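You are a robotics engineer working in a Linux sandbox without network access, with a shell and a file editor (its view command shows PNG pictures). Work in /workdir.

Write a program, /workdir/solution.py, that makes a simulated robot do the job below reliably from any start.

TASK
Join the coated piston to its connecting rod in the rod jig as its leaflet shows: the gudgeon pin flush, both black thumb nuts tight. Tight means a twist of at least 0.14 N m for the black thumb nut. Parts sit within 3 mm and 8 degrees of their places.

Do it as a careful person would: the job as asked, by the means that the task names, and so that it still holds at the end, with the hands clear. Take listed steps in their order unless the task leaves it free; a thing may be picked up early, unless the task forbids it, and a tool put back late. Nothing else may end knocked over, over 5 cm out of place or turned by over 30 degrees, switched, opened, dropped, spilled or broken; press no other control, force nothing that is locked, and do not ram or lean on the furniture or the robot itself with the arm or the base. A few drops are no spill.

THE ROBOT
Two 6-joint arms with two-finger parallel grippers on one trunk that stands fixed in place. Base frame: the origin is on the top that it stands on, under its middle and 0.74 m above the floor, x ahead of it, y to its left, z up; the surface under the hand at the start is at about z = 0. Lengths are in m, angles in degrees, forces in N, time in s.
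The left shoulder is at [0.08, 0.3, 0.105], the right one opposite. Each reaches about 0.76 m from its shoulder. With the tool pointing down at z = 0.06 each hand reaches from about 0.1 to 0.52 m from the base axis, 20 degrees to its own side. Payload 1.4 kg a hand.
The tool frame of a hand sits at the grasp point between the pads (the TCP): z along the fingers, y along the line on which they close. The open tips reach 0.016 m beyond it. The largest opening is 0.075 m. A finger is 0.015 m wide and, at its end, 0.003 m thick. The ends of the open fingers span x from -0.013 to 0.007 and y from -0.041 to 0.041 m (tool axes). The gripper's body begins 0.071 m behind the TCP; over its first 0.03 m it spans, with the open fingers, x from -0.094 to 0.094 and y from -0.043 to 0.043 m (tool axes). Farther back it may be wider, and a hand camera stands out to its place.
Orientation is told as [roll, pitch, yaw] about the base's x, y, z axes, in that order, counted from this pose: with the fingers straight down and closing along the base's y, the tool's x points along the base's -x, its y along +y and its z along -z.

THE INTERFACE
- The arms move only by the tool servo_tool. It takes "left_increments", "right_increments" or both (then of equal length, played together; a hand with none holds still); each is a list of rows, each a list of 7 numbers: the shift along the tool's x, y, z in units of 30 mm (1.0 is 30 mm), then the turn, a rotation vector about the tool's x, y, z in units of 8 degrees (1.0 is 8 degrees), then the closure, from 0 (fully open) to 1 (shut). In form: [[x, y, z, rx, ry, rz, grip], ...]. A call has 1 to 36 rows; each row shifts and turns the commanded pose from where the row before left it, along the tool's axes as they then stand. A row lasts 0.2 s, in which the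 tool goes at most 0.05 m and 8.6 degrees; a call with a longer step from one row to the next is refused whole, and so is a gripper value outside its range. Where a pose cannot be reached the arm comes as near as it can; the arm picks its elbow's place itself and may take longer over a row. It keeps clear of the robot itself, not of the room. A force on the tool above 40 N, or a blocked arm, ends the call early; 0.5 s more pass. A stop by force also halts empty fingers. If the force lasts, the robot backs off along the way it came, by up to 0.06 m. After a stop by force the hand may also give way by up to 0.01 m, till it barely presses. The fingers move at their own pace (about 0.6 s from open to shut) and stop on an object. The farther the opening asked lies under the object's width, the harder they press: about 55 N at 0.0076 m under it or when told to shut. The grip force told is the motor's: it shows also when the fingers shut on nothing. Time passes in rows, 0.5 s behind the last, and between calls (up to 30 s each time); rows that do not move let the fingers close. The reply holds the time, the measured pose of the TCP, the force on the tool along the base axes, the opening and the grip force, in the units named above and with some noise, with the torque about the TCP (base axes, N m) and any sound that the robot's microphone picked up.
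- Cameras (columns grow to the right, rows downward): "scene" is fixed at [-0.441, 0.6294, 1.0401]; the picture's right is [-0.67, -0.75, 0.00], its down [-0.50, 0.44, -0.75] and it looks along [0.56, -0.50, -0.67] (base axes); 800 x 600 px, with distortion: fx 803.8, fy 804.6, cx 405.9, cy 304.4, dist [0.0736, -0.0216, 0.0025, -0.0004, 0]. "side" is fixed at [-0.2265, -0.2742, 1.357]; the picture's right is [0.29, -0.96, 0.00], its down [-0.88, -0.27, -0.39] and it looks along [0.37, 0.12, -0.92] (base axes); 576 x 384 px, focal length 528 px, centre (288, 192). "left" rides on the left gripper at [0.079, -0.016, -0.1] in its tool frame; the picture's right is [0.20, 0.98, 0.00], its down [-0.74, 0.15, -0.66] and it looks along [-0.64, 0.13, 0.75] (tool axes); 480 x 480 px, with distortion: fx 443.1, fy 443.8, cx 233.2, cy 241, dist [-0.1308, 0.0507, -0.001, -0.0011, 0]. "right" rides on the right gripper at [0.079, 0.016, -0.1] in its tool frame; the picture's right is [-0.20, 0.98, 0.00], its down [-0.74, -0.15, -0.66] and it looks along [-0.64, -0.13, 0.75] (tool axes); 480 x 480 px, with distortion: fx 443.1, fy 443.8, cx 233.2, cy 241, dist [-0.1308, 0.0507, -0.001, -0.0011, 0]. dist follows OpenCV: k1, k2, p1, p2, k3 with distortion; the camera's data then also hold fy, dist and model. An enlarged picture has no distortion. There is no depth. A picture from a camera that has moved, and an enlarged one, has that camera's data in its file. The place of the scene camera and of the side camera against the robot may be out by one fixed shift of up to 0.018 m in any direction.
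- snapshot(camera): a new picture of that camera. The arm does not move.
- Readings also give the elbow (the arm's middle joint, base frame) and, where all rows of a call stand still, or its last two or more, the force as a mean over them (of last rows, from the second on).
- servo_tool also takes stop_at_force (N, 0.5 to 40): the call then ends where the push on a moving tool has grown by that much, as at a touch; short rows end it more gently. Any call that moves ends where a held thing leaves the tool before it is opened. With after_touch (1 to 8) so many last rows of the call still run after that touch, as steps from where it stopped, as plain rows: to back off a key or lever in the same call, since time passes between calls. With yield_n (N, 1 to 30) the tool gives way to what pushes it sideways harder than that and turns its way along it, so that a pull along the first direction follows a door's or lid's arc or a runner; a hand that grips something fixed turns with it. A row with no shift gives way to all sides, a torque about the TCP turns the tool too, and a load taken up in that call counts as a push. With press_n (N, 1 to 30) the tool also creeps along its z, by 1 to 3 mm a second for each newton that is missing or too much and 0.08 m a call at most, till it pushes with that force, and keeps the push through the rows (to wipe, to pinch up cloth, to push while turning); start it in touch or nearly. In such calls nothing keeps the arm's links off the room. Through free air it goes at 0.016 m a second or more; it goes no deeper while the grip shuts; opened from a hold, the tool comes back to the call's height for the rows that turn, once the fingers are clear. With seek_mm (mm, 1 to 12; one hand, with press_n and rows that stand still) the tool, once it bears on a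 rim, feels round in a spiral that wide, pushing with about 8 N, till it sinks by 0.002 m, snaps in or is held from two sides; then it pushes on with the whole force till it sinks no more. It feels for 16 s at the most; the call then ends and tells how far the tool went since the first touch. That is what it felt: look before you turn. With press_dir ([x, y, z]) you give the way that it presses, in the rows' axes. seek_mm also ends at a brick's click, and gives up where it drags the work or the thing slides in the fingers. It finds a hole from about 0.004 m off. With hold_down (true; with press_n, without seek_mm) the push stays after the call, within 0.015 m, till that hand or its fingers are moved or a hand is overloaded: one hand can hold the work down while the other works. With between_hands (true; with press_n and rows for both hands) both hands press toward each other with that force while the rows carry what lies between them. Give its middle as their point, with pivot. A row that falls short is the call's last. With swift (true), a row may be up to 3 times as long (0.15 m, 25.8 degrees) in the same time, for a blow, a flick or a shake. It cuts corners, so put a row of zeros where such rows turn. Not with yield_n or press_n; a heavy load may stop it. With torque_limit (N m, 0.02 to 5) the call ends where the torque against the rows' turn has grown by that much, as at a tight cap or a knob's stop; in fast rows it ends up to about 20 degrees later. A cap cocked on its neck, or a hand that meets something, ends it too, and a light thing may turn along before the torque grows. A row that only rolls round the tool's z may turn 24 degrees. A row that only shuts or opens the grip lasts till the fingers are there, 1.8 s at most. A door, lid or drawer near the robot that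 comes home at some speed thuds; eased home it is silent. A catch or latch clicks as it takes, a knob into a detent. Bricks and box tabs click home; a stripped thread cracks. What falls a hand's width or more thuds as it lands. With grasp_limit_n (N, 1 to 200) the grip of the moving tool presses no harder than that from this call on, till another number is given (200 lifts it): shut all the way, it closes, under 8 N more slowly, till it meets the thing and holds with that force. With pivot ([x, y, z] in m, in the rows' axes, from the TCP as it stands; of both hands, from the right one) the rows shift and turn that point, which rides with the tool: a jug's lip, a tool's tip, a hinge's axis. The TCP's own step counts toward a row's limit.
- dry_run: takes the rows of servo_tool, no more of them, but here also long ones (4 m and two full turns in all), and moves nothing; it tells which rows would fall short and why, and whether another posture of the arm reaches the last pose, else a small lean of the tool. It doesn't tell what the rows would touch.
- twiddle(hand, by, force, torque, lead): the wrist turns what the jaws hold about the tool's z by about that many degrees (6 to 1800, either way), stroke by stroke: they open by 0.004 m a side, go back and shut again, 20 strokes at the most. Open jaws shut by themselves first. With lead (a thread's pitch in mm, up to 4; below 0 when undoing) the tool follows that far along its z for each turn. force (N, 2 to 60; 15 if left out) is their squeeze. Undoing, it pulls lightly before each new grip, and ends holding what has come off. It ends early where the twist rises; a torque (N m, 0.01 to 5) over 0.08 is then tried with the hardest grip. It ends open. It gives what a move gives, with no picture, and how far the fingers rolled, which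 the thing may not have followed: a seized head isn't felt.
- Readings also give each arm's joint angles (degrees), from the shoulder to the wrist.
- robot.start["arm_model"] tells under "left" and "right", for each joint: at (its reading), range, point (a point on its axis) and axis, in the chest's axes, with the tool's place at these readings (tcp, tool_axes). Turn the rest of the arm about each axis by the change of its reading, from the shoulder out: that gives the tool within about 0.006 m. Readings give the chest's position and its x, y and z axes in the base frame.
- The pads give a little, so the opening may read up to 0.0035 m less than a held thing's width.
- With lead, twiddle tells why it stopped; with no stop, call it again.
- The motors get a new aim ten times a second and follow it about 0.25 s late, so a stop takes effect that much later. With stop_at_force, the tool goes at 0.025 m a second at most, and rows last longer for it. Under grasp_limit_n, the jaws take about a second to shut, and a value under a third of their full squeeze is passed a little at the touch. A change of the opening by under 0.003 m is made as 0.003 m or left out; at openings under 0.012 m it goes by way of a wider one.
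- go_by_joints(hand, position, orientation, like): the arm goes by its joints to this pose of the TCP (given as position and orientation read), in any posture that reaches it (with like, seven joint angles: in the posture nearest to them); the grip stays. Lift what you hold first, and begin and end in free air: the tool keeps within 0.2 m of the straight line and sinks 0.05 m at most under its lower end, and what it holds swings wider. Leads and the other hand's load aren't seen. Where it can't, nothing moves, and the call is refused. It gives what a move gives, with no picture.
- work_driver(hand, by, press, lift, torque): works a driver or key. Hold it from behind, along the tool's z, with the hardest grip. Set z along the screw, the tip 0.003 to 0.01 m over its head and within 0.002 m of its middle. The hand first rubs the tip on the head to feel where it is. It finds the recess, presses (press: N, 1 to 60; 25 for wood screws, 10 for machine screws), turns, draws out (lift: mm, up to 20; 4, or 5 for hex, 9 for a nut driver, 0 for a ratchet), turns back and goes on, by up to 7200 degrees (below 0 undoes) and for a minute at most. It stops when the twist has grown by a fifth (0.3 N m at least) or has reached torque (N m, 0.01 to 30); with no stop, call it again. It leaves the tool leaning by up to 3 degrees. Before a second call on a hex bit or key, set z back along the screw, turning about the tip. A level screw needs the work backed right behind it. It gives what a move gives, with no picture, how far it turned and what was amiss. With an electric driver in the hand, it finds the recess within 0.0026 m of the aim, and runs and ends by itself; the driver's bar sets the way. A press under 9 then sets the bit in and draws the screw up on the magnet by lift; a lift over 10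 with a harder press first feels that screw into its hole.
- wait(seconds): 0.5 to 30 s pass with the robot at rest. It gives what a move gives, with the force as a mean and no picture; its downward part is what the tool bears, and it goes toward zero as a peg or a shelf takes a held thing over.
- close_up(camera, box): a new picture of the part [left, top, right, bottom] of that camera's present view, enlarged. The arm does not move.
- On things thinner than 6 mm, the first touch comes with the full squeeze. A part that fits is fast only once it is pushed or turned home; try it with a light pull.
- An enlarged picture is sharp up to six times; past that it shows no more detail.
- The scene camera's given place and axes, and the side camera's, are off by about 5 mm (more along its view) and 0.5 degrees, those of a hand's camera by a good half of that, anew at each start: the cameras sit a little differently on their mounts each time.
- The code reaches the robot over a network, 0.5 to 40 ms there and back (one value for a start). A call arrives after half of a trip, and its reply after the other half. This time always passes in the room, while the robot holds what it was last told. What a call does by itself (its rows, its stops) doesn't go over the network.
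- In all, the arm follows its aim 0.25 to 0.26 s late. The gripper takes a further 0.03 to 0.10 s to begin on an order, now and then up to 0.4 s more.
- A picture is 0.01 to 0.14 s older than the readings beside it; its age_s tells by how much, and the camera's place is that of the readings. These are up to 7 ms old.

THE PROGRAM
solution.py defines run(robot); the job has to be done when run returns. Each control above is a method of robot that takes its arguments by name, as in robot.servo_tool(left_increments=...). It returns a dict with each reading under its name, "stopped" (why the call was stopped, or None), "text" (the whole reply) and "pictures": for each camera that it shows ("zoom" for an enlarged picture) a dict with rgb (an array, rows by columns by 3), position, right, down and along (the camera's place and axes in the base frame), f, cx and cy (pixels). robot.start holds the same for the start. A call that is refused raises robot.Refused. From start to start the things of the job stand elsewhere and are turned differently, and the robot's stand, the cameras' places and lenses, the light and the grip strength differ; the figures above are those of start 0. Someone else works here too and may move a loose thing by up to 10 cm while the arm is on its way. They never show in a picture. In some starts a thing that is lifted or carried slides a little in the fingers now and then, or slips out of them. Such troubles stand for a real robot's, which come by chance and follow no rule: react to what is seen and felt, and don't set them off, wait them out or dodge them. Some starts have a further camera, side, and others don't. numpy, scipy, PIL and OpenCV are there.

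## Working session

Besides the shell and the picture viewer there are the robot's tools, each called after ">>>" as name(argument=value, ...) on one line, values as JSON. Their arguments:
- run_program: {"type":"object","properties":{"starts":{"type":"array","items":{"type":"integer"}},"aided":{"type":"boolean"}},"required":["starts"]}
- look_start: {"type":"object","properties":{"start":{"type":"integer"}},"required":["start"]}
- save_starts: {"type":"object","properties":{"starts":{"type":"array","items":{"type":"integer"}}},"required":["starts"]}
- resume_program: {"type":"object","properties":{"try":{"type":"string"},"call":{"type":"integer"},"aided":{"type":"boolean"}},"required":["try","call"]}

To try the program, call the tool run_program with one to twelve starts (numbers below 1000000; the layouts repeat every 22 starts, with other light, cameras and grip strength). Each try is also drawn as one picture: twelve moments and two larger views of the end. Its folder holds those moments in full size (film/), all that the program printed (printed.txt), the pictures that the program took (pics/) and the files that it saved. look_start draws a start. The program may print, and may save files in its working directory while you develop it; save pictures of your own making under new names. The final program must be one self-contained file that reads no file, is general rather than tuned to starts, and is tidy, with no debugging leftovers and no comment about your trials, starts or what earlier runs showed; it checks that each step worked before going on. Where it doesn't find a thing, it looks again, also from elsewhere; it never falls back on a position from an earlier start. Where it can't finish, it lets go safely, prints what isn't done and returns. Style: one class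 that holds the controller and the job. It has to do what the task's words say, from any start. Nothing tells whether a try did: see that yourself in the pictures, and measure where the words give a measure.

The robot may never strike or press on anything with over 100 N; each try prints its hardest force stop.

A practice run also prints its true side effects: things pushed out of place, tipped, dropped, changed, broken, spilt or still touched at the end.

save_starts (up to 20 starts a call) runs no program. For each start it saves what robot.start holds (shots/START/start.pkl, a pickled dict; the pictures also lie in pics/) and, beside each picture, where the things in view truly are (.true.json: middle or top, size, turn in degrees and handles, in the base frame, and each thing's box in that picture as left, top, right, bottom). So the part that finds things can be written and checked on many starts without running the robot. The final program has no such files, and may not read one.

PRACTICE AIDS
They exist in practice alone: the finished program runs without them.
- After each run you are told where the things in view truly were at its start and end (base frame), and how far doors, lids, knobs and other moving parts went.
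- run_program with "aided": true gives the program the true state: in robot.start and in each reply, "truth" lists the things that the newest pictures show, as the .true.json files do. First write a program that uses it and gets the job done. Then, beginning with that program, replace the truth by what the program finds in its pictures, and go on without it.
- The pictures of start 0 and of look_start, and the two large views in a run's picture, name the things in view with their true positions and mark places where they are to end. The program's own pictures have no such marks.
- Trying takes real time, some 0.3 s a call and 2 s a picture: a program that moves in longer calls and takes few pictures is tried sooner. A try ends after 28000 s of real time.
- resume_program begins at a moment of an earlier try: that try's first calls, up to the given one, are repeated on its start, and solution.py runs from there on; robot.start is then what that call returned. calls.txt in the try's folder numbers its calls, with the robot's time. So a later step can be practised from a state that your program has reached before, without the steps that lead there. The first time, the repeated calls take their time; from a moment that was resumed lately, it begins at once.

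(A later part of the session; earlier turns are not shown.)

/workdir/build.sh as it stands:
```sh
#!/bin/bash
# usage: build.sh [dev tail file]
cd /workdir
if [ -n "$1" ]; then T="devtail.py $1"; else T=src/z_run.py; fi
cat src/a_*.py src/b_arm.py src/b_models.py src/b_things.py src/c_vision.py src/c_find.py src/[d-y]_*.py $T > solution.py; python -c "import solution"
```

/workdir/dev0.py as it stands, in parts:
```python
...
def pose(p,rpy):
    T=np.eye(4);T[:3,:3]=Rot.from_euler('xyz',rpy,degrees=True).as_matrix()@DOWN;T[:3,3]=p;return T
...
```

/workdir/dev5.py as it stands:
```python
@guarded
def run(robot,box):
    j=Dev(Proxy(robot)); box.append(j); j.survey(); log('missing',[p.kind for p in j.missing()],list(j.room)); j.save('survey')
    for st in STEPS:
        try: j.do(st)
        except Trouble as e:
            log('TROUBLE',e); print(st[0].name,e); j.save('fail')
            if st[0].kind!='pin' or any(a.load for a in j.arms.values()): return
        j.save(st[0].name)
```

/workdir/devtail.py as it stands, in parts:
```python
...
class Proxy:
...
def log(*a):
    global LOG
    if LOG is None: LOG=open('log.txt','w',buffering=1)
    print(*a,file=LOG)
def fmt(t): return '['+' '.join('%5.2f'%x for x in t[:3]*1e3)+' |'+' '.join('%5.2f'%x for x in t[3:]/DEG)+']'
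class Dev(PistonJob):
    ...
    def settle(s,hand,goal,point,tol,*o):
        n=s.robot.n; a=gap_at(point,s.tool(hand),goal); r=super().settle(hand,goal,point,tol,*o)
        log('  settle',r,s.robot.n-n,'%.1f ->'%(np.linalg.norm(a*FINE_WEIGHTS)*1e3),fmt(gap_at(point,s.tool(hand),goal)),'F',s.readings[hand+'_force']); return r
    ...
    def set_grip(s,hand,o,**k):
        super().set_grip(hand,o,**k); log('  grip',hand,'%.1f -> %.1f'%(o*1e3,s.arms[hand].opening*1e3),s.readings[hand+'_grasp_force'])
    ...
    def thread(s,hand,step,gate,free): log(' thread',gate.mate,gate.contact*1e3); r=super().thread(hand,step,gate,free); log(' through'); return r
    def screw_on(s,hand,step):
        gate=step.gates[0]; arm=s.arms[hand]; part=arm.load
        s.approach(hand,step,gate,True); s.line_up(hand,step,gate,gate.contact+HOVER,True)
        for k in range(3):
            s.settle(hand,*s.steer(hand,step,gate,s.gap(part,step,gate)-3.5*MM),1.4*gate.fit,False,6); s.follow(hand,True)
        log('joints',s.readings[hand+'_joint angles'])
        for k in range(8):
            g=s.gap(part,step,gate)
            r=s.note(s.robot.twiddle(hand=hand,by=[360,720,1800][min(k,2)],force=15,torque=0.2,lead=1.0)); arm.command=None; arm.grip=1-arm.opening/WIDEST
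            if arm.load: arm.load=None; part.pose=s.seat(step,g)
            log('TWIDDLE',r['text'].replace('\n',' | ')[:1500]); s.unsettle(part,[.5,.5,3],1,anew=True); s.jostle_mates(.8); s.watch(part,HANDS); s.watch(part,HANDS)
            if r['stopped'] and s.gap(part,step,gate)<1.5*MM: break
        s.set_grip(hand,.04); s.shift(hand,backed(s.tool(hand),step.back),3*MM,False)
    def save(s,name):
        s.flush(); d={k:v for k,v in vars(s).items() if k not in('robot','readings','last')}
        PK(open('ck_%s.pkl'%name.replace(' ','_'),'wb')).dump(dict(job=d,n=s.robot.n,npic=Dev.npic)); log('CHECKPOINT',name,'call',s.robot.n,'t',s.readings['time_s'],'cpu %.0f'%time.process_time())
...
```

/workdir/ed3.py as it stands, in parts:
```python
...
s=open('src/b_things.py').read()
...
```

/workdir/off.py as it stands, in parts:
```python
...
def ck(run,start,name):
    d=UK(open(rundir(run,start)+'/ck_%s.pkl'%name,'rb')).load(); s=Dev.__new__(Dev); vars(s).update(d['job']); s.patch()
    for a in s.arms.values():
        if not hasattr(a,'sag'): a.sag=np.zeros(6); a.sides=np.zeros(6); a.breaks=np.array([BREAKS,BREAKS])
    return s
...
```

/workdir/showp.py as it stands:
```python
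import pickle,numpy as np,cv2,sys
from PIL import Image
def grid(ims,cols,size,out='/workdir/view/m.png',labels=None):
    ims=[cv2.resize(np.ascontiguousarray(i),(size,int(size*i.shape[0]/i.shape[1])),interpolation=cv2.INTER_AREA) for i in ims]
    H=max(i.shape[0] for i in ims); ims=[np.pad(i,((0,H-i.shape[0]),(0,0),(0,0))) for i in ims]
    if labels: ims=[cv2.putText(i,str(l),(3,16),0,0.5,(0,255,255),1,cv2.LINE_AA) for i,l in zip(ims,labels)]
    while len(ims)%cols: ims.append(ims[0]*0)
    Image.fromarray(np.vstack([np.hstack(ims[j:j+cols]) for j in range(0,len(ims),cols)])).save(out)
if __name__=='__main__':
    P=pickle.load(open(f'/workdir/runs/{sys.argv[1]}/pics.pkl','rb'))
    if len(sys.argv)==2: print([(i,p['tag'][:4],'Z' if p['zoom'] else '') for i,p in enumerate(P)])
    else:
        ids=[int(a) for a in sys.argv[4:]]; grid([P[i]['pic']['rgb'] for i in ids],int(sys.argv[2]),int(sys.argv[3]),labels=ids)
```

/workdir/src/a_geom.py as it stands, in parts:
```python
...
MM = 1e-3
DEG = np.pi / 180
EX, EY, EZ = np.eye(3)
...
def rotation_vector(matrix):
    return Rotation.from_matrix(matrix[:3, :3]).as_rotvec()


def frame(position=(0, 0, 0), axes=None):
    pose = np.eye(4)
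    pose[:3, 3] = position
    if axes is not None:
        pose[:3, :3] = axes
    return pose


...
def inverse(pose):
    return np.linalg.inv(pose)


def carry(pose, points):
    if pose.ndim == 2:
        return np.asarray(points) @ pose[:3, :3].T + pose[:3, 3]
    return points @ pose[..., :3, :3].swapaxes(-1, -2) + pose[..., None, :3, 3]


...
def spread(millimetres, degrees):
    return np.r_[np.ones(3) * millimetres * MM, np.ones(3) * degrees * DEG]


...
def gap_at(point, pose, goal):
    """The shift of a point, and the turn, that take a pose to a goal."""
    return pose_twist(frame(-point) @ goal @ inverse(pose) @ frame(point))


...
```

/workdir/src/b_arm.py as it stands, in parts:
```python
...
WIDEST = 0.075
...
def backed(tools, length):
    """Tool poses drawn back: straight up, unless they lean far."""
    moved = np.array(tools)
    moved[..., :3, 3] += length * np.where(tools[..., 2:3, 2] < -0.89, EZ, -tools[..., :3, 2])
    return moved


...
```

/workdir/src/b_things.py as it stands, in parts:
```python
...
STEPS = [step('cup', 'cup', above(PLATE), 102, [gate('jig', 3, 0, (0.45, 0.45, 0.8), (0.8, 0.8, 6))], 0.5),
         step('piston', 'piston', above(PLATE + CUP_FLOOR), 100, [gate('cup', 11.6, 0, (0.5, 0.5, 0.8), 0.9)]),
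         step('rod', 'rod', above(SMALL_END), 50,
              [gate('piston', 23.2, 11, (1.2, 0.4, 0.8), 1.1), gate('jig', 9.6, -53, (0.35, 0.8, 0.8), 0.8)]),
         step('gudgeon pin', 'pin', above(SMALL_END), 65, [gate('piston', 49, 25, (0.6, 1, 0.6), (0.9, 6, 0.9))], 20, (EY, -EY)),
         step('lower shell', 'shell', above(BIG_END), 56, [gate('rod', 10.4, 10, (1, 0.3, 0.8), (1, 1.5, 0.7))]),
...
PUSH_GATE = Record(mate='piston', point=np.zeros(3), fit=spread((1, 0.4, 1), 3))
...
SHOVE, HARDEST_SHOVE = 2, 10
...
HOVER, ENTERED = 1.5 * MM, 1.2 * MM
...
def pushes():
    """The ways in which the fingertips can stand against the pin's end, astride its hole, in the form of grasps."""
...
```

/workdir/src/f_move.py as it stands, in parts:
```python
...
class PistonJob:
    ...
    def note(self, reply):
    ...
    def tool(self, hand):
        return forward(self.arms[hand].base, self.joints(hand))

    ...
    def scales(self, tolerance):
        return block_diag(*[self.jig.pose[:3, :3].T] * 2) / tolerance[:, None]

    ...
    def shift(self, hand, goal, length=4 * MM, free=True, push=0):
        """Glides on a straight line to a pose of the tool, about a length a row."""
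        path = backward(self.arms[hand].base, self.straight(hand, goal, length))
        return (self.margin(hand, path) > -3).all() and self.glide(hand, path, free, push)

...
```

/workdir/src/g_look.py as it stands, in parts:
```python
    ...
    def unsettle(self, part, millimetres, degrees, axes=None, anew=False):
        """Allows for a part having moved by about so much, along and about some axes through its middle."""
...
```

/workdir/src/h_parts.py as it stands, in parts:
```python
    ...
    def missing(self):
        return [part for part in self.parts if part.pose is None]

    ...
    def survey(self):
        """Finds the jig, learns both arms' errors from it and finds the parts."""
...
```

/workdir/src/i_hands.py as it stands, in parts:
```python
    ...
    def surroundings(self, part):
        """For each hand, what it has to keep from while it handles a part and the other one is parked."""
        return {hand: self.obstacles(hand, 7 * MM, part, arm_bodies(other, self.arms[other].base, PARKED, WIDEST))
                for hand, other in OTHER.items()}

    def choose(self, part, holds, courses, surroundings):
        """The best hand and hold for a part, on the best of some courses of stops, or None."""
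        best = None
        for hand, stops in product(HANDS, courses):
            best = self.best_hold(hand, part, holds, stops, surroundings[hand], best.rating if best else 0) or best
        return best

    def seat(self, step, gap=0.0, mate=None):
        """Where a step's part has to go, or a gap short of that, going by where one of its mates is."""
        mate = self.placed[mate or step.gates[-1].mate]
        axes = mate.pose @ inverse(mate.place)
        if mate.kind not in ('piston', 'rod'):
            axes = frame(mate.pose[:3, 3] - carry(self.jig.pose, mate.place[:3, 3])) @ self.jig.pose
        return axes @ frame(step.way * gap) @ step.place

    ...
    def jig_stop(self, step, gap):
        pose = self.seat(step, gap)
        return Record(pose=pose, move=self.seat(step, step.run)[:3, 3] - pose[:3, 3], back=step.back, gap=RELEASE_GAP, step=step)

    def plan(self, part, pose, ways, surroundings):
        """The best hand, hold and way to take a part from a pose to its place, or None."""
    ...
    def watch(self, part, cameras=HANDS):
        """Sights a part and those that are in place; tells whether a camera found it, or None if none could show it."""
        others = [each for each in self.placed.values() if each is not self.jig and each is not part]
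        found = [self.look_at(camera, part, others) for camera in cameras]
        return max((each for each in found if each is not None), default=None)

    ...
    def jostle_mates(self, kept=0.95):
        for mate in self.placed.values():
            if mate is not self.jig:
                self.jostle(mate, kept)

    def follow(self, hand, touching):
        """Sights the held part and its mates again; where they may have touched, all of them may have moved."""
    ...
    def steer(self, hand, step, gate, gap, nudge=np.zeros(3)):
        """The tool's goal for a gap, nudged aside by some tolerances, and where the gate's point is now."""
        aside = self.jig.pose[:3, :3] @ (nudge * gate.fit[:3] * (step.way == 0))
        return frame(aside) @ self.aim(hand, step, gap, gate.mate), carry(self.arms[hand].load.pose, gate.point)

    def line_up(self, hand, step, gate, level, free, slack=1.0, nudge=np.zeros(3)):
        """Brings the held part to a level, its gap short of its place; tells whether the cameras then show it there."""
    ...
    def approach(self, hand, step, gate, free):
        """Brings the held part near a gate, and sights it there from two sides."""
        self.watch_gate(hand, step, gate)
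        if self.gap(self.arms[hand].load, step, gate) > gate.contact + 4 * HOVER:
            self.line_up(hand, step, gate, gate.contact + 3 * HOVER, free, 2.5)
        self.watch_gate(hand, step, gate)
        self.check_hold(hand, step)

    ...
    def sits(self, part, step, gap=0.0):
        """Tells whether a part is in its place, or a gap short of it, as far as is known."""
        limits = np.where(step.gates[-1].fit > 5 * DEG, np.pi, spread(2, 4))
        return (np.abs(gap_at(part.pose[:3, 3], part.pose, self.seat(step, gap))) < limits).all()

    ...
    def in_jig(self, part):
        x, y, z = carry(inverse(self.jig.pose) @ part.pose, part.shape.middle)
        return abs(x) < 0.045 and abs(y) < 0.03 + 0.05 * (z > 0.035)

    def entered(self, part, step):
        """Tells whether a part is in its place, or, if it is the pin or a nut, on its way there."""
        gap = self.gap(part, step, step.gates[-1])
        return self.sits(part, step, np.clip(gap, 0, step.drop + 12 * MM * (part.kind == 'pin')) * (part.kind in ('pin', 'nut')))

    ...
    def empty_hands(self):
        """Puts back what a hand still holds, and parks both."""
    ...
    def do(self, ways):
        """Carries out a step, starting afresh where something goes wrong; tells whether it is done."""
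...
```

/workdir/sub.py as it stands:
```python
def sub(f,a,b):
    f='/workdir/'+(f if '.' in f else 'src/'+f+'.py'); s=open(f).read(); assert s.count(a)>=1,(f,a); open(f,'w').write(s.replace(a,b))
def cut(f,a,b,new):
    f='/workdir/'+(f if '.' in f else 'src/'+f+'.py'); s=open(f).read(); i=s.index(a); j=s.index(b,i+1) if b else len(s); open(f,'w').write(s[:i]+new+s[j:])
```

```bash
cd /workdir && cat > e2.py <<'EOF'
from sub import *
sub('i_hands',"return (np.abs(gap_at(part.pose[:3, 3], part.pose, self.seat(step, gap))) < limits).all()","return np.abs(self.scales(limits) @ gap_at(part.pose[:3, 3], part.pose, self.seat(step, gap))).max() < 1")
cut('devtail.py','    def screw_on(','    def save(','''    def shift(s,hand,goal,length=4*MM,free=True,push=0):
        r=super().shift(hand,goal,length,free,push)
        if np.any(push): log('  SHOVE',push/DEG,'left',fmt(gap_at(goal[:3,3],s.tool(hand),goal)),'F',s.readings[hand+'_force'])
        return r
    def push(s,hand,part,step,stance,beyond):
        log(' PUSH',hand,'gap %.1f beyond %.1f'%(s.gap(part,step,PUSH_GATE)*1e3,beyond*1e3),'z',(s.seat(step)@stance)[:3,2]); super().push(hand,part,step,stance,beyond); log(' pushed',s.state())
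    def state(s):
        t=''
        for n,p in s.placed.items():
            if n!='jig': L=inverse(s.jig.pose)@p.pose; t+='\\n     %-12s'%n+fmt(np.r_[L[:3,3]-p.place[:3,3],rotation_vector(L@inverse(p.place))])
        return t
    def regroup(s,ways): log('REGROUP',ways[0].name); super().regroup(ways); log('regrouped; missing',[p.kind for p in s.missing()])
    def attempt(s,ways):
        try: super().attempt(ways)
        except Trouble as e: log('TROUBLE',e); raise
    def screw_on(s,hand,step):
        gate=step.gates[0]; arm=s.arms[hand]; part=arm.load
        s.approach(hand,step,gate,True); s.line_up(hand,step,gate,gate.contact+HOVER,True)
        for k in range(3):
            s.settle(hand,*s.steer(hand,step,gate,s.gap(part,step,gate)-3*MM),1.4*gate.fit,False,6); s.follow(hand,True)
        grasp=inverse(arm.hold); tips=carry(grasp,[0,0,16*MM])[2]
        log('joints',s.readings[hand+'_joint angles'],'tips %.1f'%(tips*1e3))
        for k in range(9):
            g=s.gap(part,step,gate); t0=s.tool(hand)
            r=s.note(s.robot.twiddle(hand=hand,by=[360,720,1080][min(k,2)],force=15,torque=0.2,lead=1.0)); arm.command=None; arm.grip=1-arm.opening/WIDEST
            if arm.load: arm.load=None; part.pose=s.seat(step,g)
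            log('TWIDDLE',{a:b for a,b in r.items() if a not in('text','pictures') and not a.startswith(('left','chest')) and 'elbow' not in a},'moved',fmt(gap_at(t0[:3,3],t0,s.tool(hand))))
            if k==0: log(r['text'].replace('\\n',' | ')[:2500])
            part.pose=frame(EZ*(s.tool(hand)[2,3]-t0[2,3])*.5)@part.pose
            s.unsettle(part,[.5,.5,3],1,anew=True); s.jostle_mates(.8); s.watch(part); s.watch(part)
            g=s.gap(part,step,gate)
            if r['stopped'] and g<1.5*MM or not s.sits(part,step,g): break
            goal=frame(EZ*max(0,min(7.5*MM-tips,10.5*MM-g-tips)))@s.seat(step,g)@grasp
            s.set_grip(hand,.03); s.shift(hand,goal,4*MM,False); s.settle(hand,goal,s.seat(step,g+.014)[:3,3],spread(.8,1.5),False,8)
        s.set_grip(hand,.032); s.shift(hand,backed(s.tool(hand),step.back),3*MM,False)
''')
open('dev6.py','w').write('''@guarded
def run(robot,box):
    global ATTEMPTS
    j=Dev(Proxy(robot)); box.append(j); j.survey(); log('missing',[p.kind for p in j.missing()],list(j.room)); j.save('survey')
    for st in STEPS:
        ATTEMPTS=dict(nut=2,pin=2).get(st[0].kind,3)
        ok=j.do(st); log('STEP',st[0].name,ok,j.state()); j.save(st[0].name)
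        if not ok:
            print('FAILED',st[0].name)
            if st[0].kind not in('pin','nut'): return
            j.empty_hands()
    j.empty_hands()
''')
EOF
python e2.py && ./build.sh dev6.py && cat > t53.py <<'EOF'
from off import *
for start in (1,3,4):
    j=ck(24,start,'fail'); 
    for a in j.arms.values(): a.load=None
    part=[p for p in j.parts if p.kind=='pin'][0]; ways=STEPS[3]
    for step in ways:
        gap=0.02; part.pose=j.seat(step,gap)
        stop=j.jig_stop(step,3*MM); stop.move, stop.back, stop.gap = stop.move * (gap + 0.012) / step.run, 0, 0
        t=time.time(); plan=j.choose(part,pushes(),[[stop]],j.surroundings(part))
        print(start,step.way,plan and (plan.hand,round(plan.rating,1),plan.tools[0][:3,2],plan.tools[0][:3,0],plan.tools[0][:3,3]*1e3),'%.1f'%(time.time()-t), j.entered(part,step), j.in_jig(part))
EOF
python t53.py
```

```text
1 [0. 1. 0.] ('left', np.float64(9.6), array([-0.17, -0.87, -0.47]), array([-0.3 ,  0.5 , -0.81]), array([ 0.67, 41.45,  1.83])) 0.7 True True
1 [-0. -1. -0.] ('right', np.float64(9.6), array([-0.17,  0.87, -0.47]), array([-0.3 , -0.5 , -0.81]), array([  0.67, -41.45,   1.83])) 0.2 True True
3 [0. 1. 0.] ('left', np.float64(9.8), array([-0.08, -1.  , -0.03]), array([-0.94,  0.09, -0.34]), array([-3.6 , 40.8 , -1.31])) 0.2 True True
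3 [-0. -1. -0.] ('right', np.float64(9.5), array([-0.1 ,  0.82, -0.56]), array([-0.14, -0.57, -0.81]), array([  0.5 , -41.2 ,   2.85])) 0.2 True True
4 [0. 1. 0.] ('left', np.float64(9.6), array([-0.17, -0.87, -0.47]), array([-0.3 ,  0.5 , -0.81]), array([ 0.67, 41.45,  1.83])) 0.2 True True
4 [-0. -1. -0.] ('right', np.float64(9.4), array([ 0.  ,  0.77, -0.64]), array([-0.  , -0.64, -0.77]), array([ -0.  , -40.83,   2.74])) 0.3 True True
```

>>> run_program(starts=[0,1,3,4,5,6,7,9])

```text
start 0: the program ran to its end; ended at 785 s after 598 calls; force stops 0; side effects: rod pin is still touched; picture: runs/025_start0/film.png
truly, at the start (base frame, m): 
truly, at the end (base frame, m): 
At the cup: the cup has slid in the fingers.
The left arm was stopped: out of reach
At the gudgeon pin: the pin has slid in the fingers.
At the gudgeon pin: the left hand found no way.
FAILED gudgeon pin
.empty_hands()
    ~~~~~~~~~~~~~^^
  File "solution.py", line 2017, in empty_hands
    self.put_down(hand, self.errand.stops[0].pose)
    ~~~~~~~~~~~~~^^^^^^^^^^^^^^^^^^^^^^^^^^^^^^^^^
  File "solution.py", line 1765, in put_down
    self.carry_to(hand, frame(EZ * LIFT) @ pose)
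    ~~~~~~~~~~~~~^^^^^^^^^^^^^^^^^^^^^^^^^^^^^^^
  File "solution.py", line 1750, in carry_to
    self.go(hand, pose @ inverse(arm.hold))
    ~~~~~~~^^^^^^^^^^^^^^^^^^^^^^^^^^^^^^^^
  File "solution.py", line 1697, in go
    raise Trouble('the %s hand found no way' % hand)
<run_path>.Trouble: the left hand found no way

cpu 107

start 1: the program ran to its end; ended at 406 s after 309 calls; force stops 0; side effects: none; picture: runs/025_start1/film.png
truly, at the start (base frame, m): 
truly, at the end (base frame, m): 
At the cup: the cup did not go in.
At the cup: no way was found to take the cup.
At the cup: no way was found to take the cup.
FAILED cup
cpu 179

start 3: the program ran to its end; ended at 953 s after 759 calls; force stops 0; side effects: none; picture: runs/025_start3/film.png
truly, at the start (base frame, m): 
truly, at the end (base frame, m): 
At the rod: the rod does not sit right.
At the rod: the rod did not go in.
The right arm was stopped: out of reach
At the rod: the rod did not stay where it was put.
FAILED rod
cpu 92

start 4: the program ran to its end; ended at 797 s after 586 calls; force stops 0; side effects: none; picture: runs/025_start4/film.png
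truly, at the start (base frame, m): 
truly, at the end (base frame, m): crown guard middle [0.295, -0.06, 0.016], turned -37.0 degrees; coated piston middle [0.294, -0.06, 0.034], turned 28.0 degrees; connecting rod middle [0.357, -0.195, 0.008], turned -167.0 degrees; gudgeon pin middle [0.338, -0.293, 0.008], turned -94.0 degrees; bearing shell middle [0.442, -0.144, 0.01], turned 4.0 degrees; shell keeper middle [0.417, -0.352, 0.016], turned 80.0 degrees; bearing shell middle [0.311, -0.178, 0.01], turned -107.0 degrees; rod cap middle [0.417, -0.042, 0.011], turned 95.0 degrees; black thumb nut middle [0.196, -0.122, 0.01], turned -158.0 degrees; black thumb nut middle [0.276, -0.273, 0.01], turned 86.0 degrees; ribbed parts rest middle [0.215, -0.26, 0.005], turned -90.0 degrees; rod leaflet middle [0.591, -0.038, 0.133], turned -90.0 degrees; wide bright piston middle [0.277, 0.335, 0.023], turned 10.0 degrees; steel piston pin middle [0.272, -0.53, 0.167], turned 0.0 degrees; steel piston pin middle [0.346, -0.53, 0.167], turned 0.0 degrees
The right arm was stopped: stopped in row 3 (left hand): the held thing left the tool; the commanded pose is now the measured one
At the rod: the rod is not in the hand.
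At the rod: the rod did not go in.
At the rod: the rod did not stay where it was put.
FAILED rod
cpu 92

start 5: the program ran to its end; ended at 2452 s after 1406 calls; force stops 0; side effects: none; picture: runs/025_start5/film.png
truly, at the start (base frame, m): 
truly, at the end (base frame, m): crown guard middle [0.345, -0.209, 0.016], turned -134.0 degrees; coated piston middle [0.333, -0.212, 0.046], turned 0.0 degrees; connecting rod middle [0.343, -0.211, 0.097], turned -180.0 degrees; gudgeon pin middle [0.333, -0.209, 0.052], turned 0.0 degrees; bearing shell middle [0.355, -0.21, 0.115], turned -179.0 degrees; shell keeper middle [0.35, -0.21, 0.123], turned 3.0 degrees; bearing shell middle [0.344, -0.21, 0.132], turned 1.0 degrees; rod cap middle [0.353, -0.21, 0.135], turned 0.0 degrees; black thumb nut middle [0.329, -0.21, 0.158], turned 63.0 degrees; black thumb nut middle [0.45, -0.463, 0.01], turned 109.0 degrees; narrow bright piston middle [0.327, 0.28, 0.02], turned -130.0 degrees; wide bright piston middle [0.245, 0.28, 0.023], turned -65.0 degrees; wide bright piston middle [0.327, 0.185, 0.023], turned 10.0 degrees; narrow bright piston middle [0.245, 0.185, 0.02], turned -20.0 degrees; ribbed parts rest middle [0.265, -0.41, 0.005], turned -90.0 degrees; marking pallet middle [0.345, 0.46, 0.045], turned -90.0 degrees
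The right arm was stopped: stopped in row 1 (right hand): the held thing left the tool; the commanded pose is now the measured one
At the near nut: the near nut does not sit right.
At the near nut: the near nut does not sit right.
FAILED near nut
At the far nut: the far nut does not sit right.
At the far nut: the nut has slid in the fingers.
FAILED far nut
cpu 284

start 6: the program ran to its end; ended at 1388 s after 955 calls; force stops 0; side effects: rod nut0 is still touched; picture: runs/025_start6/film.png
truly, at the start (base frame, m): 
truly, at the end (base frame, m): crown guard middle [0.295, -0.061, 0.016], turned 97.0 degrees; coated piston middle [0.295, -0.061, 0.034], turned 2.0 degrees; connecting rod middle [0.288, -0.066, 0.109], turned -152.0 degrees; gudgeon pin middle [0.311, -0.254, 0.008], turned 150.0 degrees; bearing shell middle [0.289, -0.065, 0.127], turned 28.0 degrees; shell keeper middle [0.289, -0.064, 0.136], turned -151.0 degrees; bearing shell middle [0.29, -0.063, 0.146], turned -152.0 degrees; rod cap middle [0.29, -0.063, 0.148], turned -151.0 degrees; black thumb nut middle [0.266, -0.076, 0.169], turned -64.0 degrees; black thumb nut middle [0.335, -0.129, 0.01], turned 121.0 degrees; wide bright piston middle [0.277, 0.335, 0.023], turned 10.0 degrees; ribbed parts rest middle [0.215, -0.26, 0.005], turned -90.0 degrees; narrow bright piston middle [0.195, 0.335, 0.02], turned -20.0 degrees; narrow bright piston middle [0.277, 0.43, 0.02], turned -130.0 degrees; wide bright piston middle [0.195, 0.43, 0.023], turned -65.0 degrees; mask plate middle [0.407, 0.372, 0.013], turned -90.0 degrees
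At the gudgeon pin: no way was found to take the gudgeon pin.
At the gudgeon pin: no way was found to take the gudgeon pin.
FAILED gudgeon pin
At the near nut: the near nut does not sit right.
At the near nut: the nut has slid in the fingers.
FAILED near nut
empty_hands()
    ~~~~~~~~~~~~~^^
  File "solution.py", line 2017, in empty_hands
    self.put_down(hand, self.errand.stops[0].pose)
    ~~~~~~~~~~~~~^^^^^^^^^^^^^^^^^^^^^^^^^^^^^^^^^
  File "solution.py", line 1765, in put_down
    self.carry_to(hand, frame(EZ * LIFT) @ pose)
    ~~~~~~~~~~~~~^^^^^^^^^^^^^^^^^^^^^^^^^^^^^^^
  File "solution.py", line 1750, in carry_to
    self.go(hand, pose @ inverse(arm.hold))
    ~~~~~~~^^^^^^^^^^^^^^^^^^^^^^^^^^^^^^^^
  File "solution.py", line 1697, in go
    raise Trouble('the %s hand found no way' % hand)
<run_path>.Trouble: the right hand found no way

cpu 1720

start 7: the program ran to its end; ended at 290 s after 133 calls; force stops 0; side effects: none; picture: runs/025_start7/film.png
truly, at the start (base frame, m): 
truly, at the end (base frame, m): 
At the cup: the cup has slid in the fingers.
At the cup: no way was found to take the cup.
At the cup: no way was found to take the cup.
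FAILED cup
cpu 162

start 9: the program ran to its end; ended at 586 s after 493 calls; force stops 0; side effects: none; picture: runs/025_start9/film.png
truly, at the start (base frame, m): 
truly, at the end (base frame, m): 
At the cup: the cup did not go in.
At the cup: no way was found to take the cup.
At the cup: no way was found to take the cup.
FAILED cup
cpu 182
```

```bash
cd /workdir; L=runs/025_start5/log.txt; grep -n "PICK\|STEP\|TROUBLE\|PUSH\|CHECK" $L | cut -c1-150; awk '/PICK pin/,/STEP gudgeon/' $L | cut -c1-140 | grep -A200 "through" | grep -v "^  #.* r .*pin" | head -120
```

```text
2:CHECKPOINT survey call 57 t 150.7 cpu 17
3:PICK cup cup right 17.8 at [ 152.28 -147.71    0.23] tilts [14, 15] tcp [-2.67  0.   21.95] z [ 0.26  0.   -0.97] x [-0.97  0.   -0.26] way [0. 0. 1
44:STEP cup True 
46:CHECKPOINT cup call 118 t 222.2 cpu 24
47:PICK piston piston right 21.5 at [235.97 -34.79   0.05] tilts [9, 10] tcp [-3.7   0.   46.71] z [ 0.17  0.   -0.98] x [-0.98  0.   -0.17] way [0. 0
91:STEP piston True 
94:CHECKPOINT piston call 180 t 302.1 cpu 38
95:PICK rod rod left 14.3 at [379.01  -1.99   7.67] tilts [10, 99] tcp [ 0.    9.62 88.26] z [ 0.   -0.98  0.17] x [ 0.   -0.17 -0.98] way [0. 0. 1.] 
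167:STEP rod True 
171:CHECKPOINT rod call 334 t 474.6 cpu 56
172:PICK pin gudgeon pin right 19.9 at [ 448.02 -332.84    9.33] tilts [3, 11] tcp [ -1.83 -15.91  10.36] z [ 0.17  0.09 -0.98] x [-0.02  1.    0.09] 
231: PUSH right gap 19.4 beyond 0.0 z [-0.01  0.71 -0.71]
265:STEP gudgeon pin True 
270:CHECKPOINT gudgeon pin call 492 t 670.8 cpu 96
271:PICK shell lower shell right 20.0 at [ 453.4  -399.63   19.9 ] tilts [14, 14] tcp [10.45  0.    0.24] z [ 0.26  0.   -0.97] x [-0.97  0.   -0.26] 
317:STEP lower shell True 
323:CHECKPOINT lower shell call 552 t 755.0 cpu 113
324:PICK spool journal right 18.6 at [ 135.23 -432.12   16.43] tilts [23, 15] tcp [-4.01  0.    3.38] z [ 0.26  0.   -0.97] x [-0.97  0.   -0.26] way 
370:STEP journal True 
377:CHECKPOINT journal call 623 t 842.0 cpu 125
378:PICK shell upper shell right 13.1 at [ 347.94 -389.08    0.24] tilts [19, 20] tcp [ 13.55   0.   -27.5 ] z [-0.34  0.    0.94] x [0.94 0.   0.34] 
418:STEP upper shell True 
426:CHECKPOINT upper shell call 680 t 919.1 cpu 136
427:PICK cap RELAY right 17.9 at [ 167.08 -321.57    0.07] tilts [24, 25] tcp [-28.79   0.    19.79] z [ 0.42 -0.   -0.91] x [ 0.91 -0.    0.42] way N
441:PICK cap cap right 19.7 at [228.74 -36.57   2.47] tilts [18, 19] tcp [25.16  0.   18.8 ] z [ 0.34  0.   -0.94] x [-0.94  0.   -0.34] way [0. 0. 1.
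494:STEP cap True 
503:CHECKPOINT cap call 830 t 1095.1 cpu 151
504:PICK nut near nut right 16.2 at [ 390.52 -488.09    0.05] tilts [4, 3] tcp [-0.36 -0.1  18.28] z [ 0.08  0.02 -1.  ] x [-0.96 -0.26 -0.09] way [0.
613:TROUBLE the near nut does not sit right
626:TROUBLE the near nut does not sit right
627:STEP near nut False 
636:CHECKPOINT near nut call 1047 t 1790.0 cpu 207
637:PICK nut far nut right 13.8 at [ 323.74 -206.3   136.75] tilts [10, 10] tcp [-0.72 -0.19 18.23] z [ 0.17  0.04 -0.98] x [-0.95 -0.25 -0.17] way [0
767:TROUBLE the far nut does not sit right
778:PICK nut far nut right 16.5 at [ 455.87 -465.96    0.07] tilts [0, 0] tcp [ 0.   0.  18.3] z [ 0.  0. -1.] x [0.26 0.97 0.  ] way [0. 0. 1.] cpu 2
795:TROUBLE the nut has slid in the fingers
796:STEP far nut False 
805:CHECKPOINT far nut call 1393 t 2421.3 cpu 284
 through
  settle True 2 4.0 -> [ 0.35  0.87 -0.55 |-0.07  0.17 -0.60] F [0.8, -0.6, -1.3]
  #149 l [-0.38 -43.89  0.68 |-0.02 -0.17  0.46]  jig 61/397 0.1 cup 65/39 0.5 pis 58/171 0.4 pin 71/68 0.6
  settle True 1 4.1 -> [ 0.19  0.75 -0.63 |-0.01 -0.00 -0.28] F [1.2, -1.6, -1.6]
  #151 l [-0.08 -40.79  0.71 |-0.04  0.03  0.10]  jig 60/407 0.1 cup 65/41 0.2 pis 60/165 0.3 pin 73/61 3.1
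  settle True 1 4.1 -> [ 0.53  1.10 -0.68 |-0.00 -0.06 -0.70] F [-0.3, 0.3, -1.5]
  #153 l [-0.50 -37.88  0.73 | 0.02  0.02  1.39]  jig 58/440 0.2 cup 64/41 1.2 pis 55/180 0.6 pin 72/55 0.8
  settle True 2 4.2 -> [ 0.39  1.29 -0.54 |-0.06 -0.27 -0.72] F [1.3, -2.4, -1.3]
  #155 l [-0.11 -35.43  0.84 | 0.08  0.19  0.39]  jig 58/462 0.1 cup 63/47 0.7 pis 57/204 1.5 pin 63/50 2.0
  settle True 1 4.1 -> [-0.42 -0.12 -0.97 |-0.08 -0.27 -0.26] F [-0.6, -0.9, -2.2]
  #157 l [ 0.06 -31.20  0.79 |-0.02  0.24  0.42]  jig 56/521 0.5 cup 66/61 0.8 pis 57/234 0.9 rod 56/79 3.6 pin 60/40 3.5
  settle True 2 4.1 -> [ 0.25  0.64 -0.09 |-0.49 -0.45 -0.77] F [2.9, -1.2, -1.2]
  #159 l [ 0.15 -27.99  0.43 | 0.58  0.25  0.63]  jig 57/567 0.2 cup 67/64 0.7 pis 57/291 0.5 rod 55/77 0.5 pin 60/34 1.7
  settle True 1 4.1 -> [-0.24 -0.14 -0.31 |-0.49 -0.29 -0.66] F [0.1, -1.8, 0.1]
  #161 l [ 0.08 -23.87  0.41 | 0.50  0.16  0.75]  jig 56/570 0.4 cup 64/119 0.3 pis 57/374 0.2 rod 55/72 0.2
  settle True 1 3.9 -> [-0.35  0.14 -0.60 |-0.54 -0.19 -0.60] F [2.1, -0.5, 0.3]
  #162 r [ 0.12 -20.02  0.48 | 0.42  0.22  0.84]  jig 65/230 0.2 cup 74/64 3.6 pis 60/609 0.2 rod 57/801 0.2
  #163 l [ 0.12 -20.05  0.40 | 0.40  0.22  0.79]  jig 58/591 0.4 cup 67/112 0.3 pis 57/393 0.2 rod 54/71 0.3
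  grip right 22.1 -> 22.0 0.0
  #164 l [-0.49 -18.99  0.17 | 0.63  0.14  1.43]  jig 59/670 0.8 cup 66/111 0.4 pis 55/395 0.3 rod 65/104 3.9 pin 65/81 12.1
  grip right 11.5 -> 11.2 0.1
 watcher True az 175 el 17 d 277
 PUSH right gap 19.4 beyond 0.0 z [-0.01  0.71 -0.71]
  #166 l [-0.00  0.00 -30.00 |-0.00 -0.00  0.00]  jig 64/912 4.7 cup 64/66 3.6 !rod 35/56 0.9 pis 55/274 2.0
  #167 r [-0.00 -0.00 -30.00 | 0.00  0.00 -0.00]  jig 61/799 2.1 cup 68/124 1.7 rod 64/87 3.1 pis 58/597 0.7
  settle True 2 8.8 -> [-0.77 -0.18 -0.53 |-1.92 -0.06 -0.36] F [1.2, -0.3, -0.7]
  #168 l [-0.00  0.00 -30.00 | 0.00 -0.00  0.00]  jig 63/950 0.1 cup 64/68 0.5 rod 49/67 2.8 pis 58/277 0.3
  #169 r [ 0.00 -0.00 -30.00 | 0.00 -0.00 -0.00]  jig 64/838 0.4 cup 69/133 0.3 rod 72/143 1.4 pis 61/662 0.5
  settle True 3 4.3 -> [-0.44 -0.25 -0.80 |-4.00 -0.38  0.34] F [-0.3, 0.0, -0.2]
  #170 l [-0.00 -0.00 -30.00 | 0.00 -0.00  0.00]  jig 63/963 0.1 cup 64/71 0.2 rod 47/76 1.5 pis 57/276 0.3
  #171 r [-0.00 -0.00 -30.00 |-0.00  0.00  0.00]  jig 65/861 0.7 cup 72/134 0.3 rod 71/171 1.9 pis 61/666 0.2
  settle True 3 4.7 -> [-0.29 -0.27 -0.03 |-3.62  0.49 -0.19] F [-2.4, 0.8, -0.4]
  #172 l [ 0.00  0.00 -30.00 | 0.00  0.00 -0.00]  jig 63/962 0.2 cup 66/71 0.3 rod 51/71 0.8 pis 57/278 0.2
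  #173 r [ 0.00 -0.00 -30.00 | 0.00 -0.00  0.00]  jig 66/886 0.6 cup 69/131 0.4 rod 64/226 0.5 pis 61/692 0.2
  settle True 1 4.5 -> [ 0.46 -0.43 -0.72 |-3.82 -0.78 -0.17] F [-0.1, -1.4, -0.9]
  #174 l [ 0.00  0.00 -30.00 |-0.00 -0.00  0.00]  jig 63/959 0.1 cup 65/75 0.2 rod 50/76 1.0 pis 57/281 0.1
  #175 r [ 0.00 -0.00 -30.00 |-0.00  0.00 -0.00]  jig 65/871 0.6 cup 69/133 0.5 rod 61/287 0.3 pis 60/699 0.2
  settle True 2 4.6 -> [-0.55  0.42  0.58 |-3.69 -0.56 -0.70] F [0.0, -0.1, -0.6]
  #176 l [-0.00  0.00 -30.00 | 0.00  0.00 -0.00]  jig 63/950 0.0 cup 62/74 0.1 rod 46/77 0.4 pis 56/279 0.1
  #177 r [-0.00  0.00 -30.00 | 0.00  0.00  0.00]  jig 63/864 0.3 cup 66/133 0.4 rod 61/331 0.3 pis 61/697 0.1
  settle True 6 4.5 -> [ 0.17  0.11 -0.17 |-1.31  0.60 -1.28] F [0.8, -1.2, -0.3]
  #178 l [-0.00 -0.00 -30.00 |-0.00 -0.00 -0.00]  jig 64/930 0.3 cup 67/71 0.2 rod 47/72 0.5 pis 54/266 0.3
  #179 r [-0.00  0.00 -30.00 | 0.00 -0.00 -0.00]  jig 64/775 0.6 cup 60/142 0.4 rod 58/391 1.1 pis 61/735 0.2
  settle True 3 1.5 -> [-0.35  0.17 -0.30 |-1.75 -0.03 -0.87] F [-0.6, -1.6, -0.3]
  #180 l [ 0.00 -0.00 -30.00 |-0.00  0.00  0.00]  jig 63/940 0.0 cup 61/74 0.1 rod 45/74 0.7 pis 54/257 0.1
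  #181 r [-0.00 -0.00 -30.00 | 0.00 -0.00  0.00]  jig 63/758 0.2 cup 62/139 0.2 rod 58/399 0.1 pis 62/728 0.2
 pushed 
     cup         [-0.06  0.50  0.18 |-0.03  0.08 -0.23]
     piston      [-0.68  0.43 -0.33 |-0.49 -0.00 -0.07]
     rod         [-0.08  0.97 -1.32 | 0.11  0.60 -0.04]
  #182 l [ 0.02 -0.15 -0.02 | 0.04  0.02  0.01]  jig 61/1040 0.1 cup 66/82 0.5 pis 56/307 0.5 pin 55/9 7.0
  #184 l [ 0.03 -0.21  0.02 | 0.07  0.01 -0.02]  jig 61/1037 0.0 cup 68/82 0.1 pis 55/309 0.2 pin 74/34 2.5
  #186 l [ 0.69 -0.25  0.32 | 0.32 -0.02  0.04]  jig 61/1045 0.0 cup 65/86 0.1 pis 54/309 0.4 rod 51/50 1.4 pin 76/27 0.8
STEP gudgeon pin True 
```

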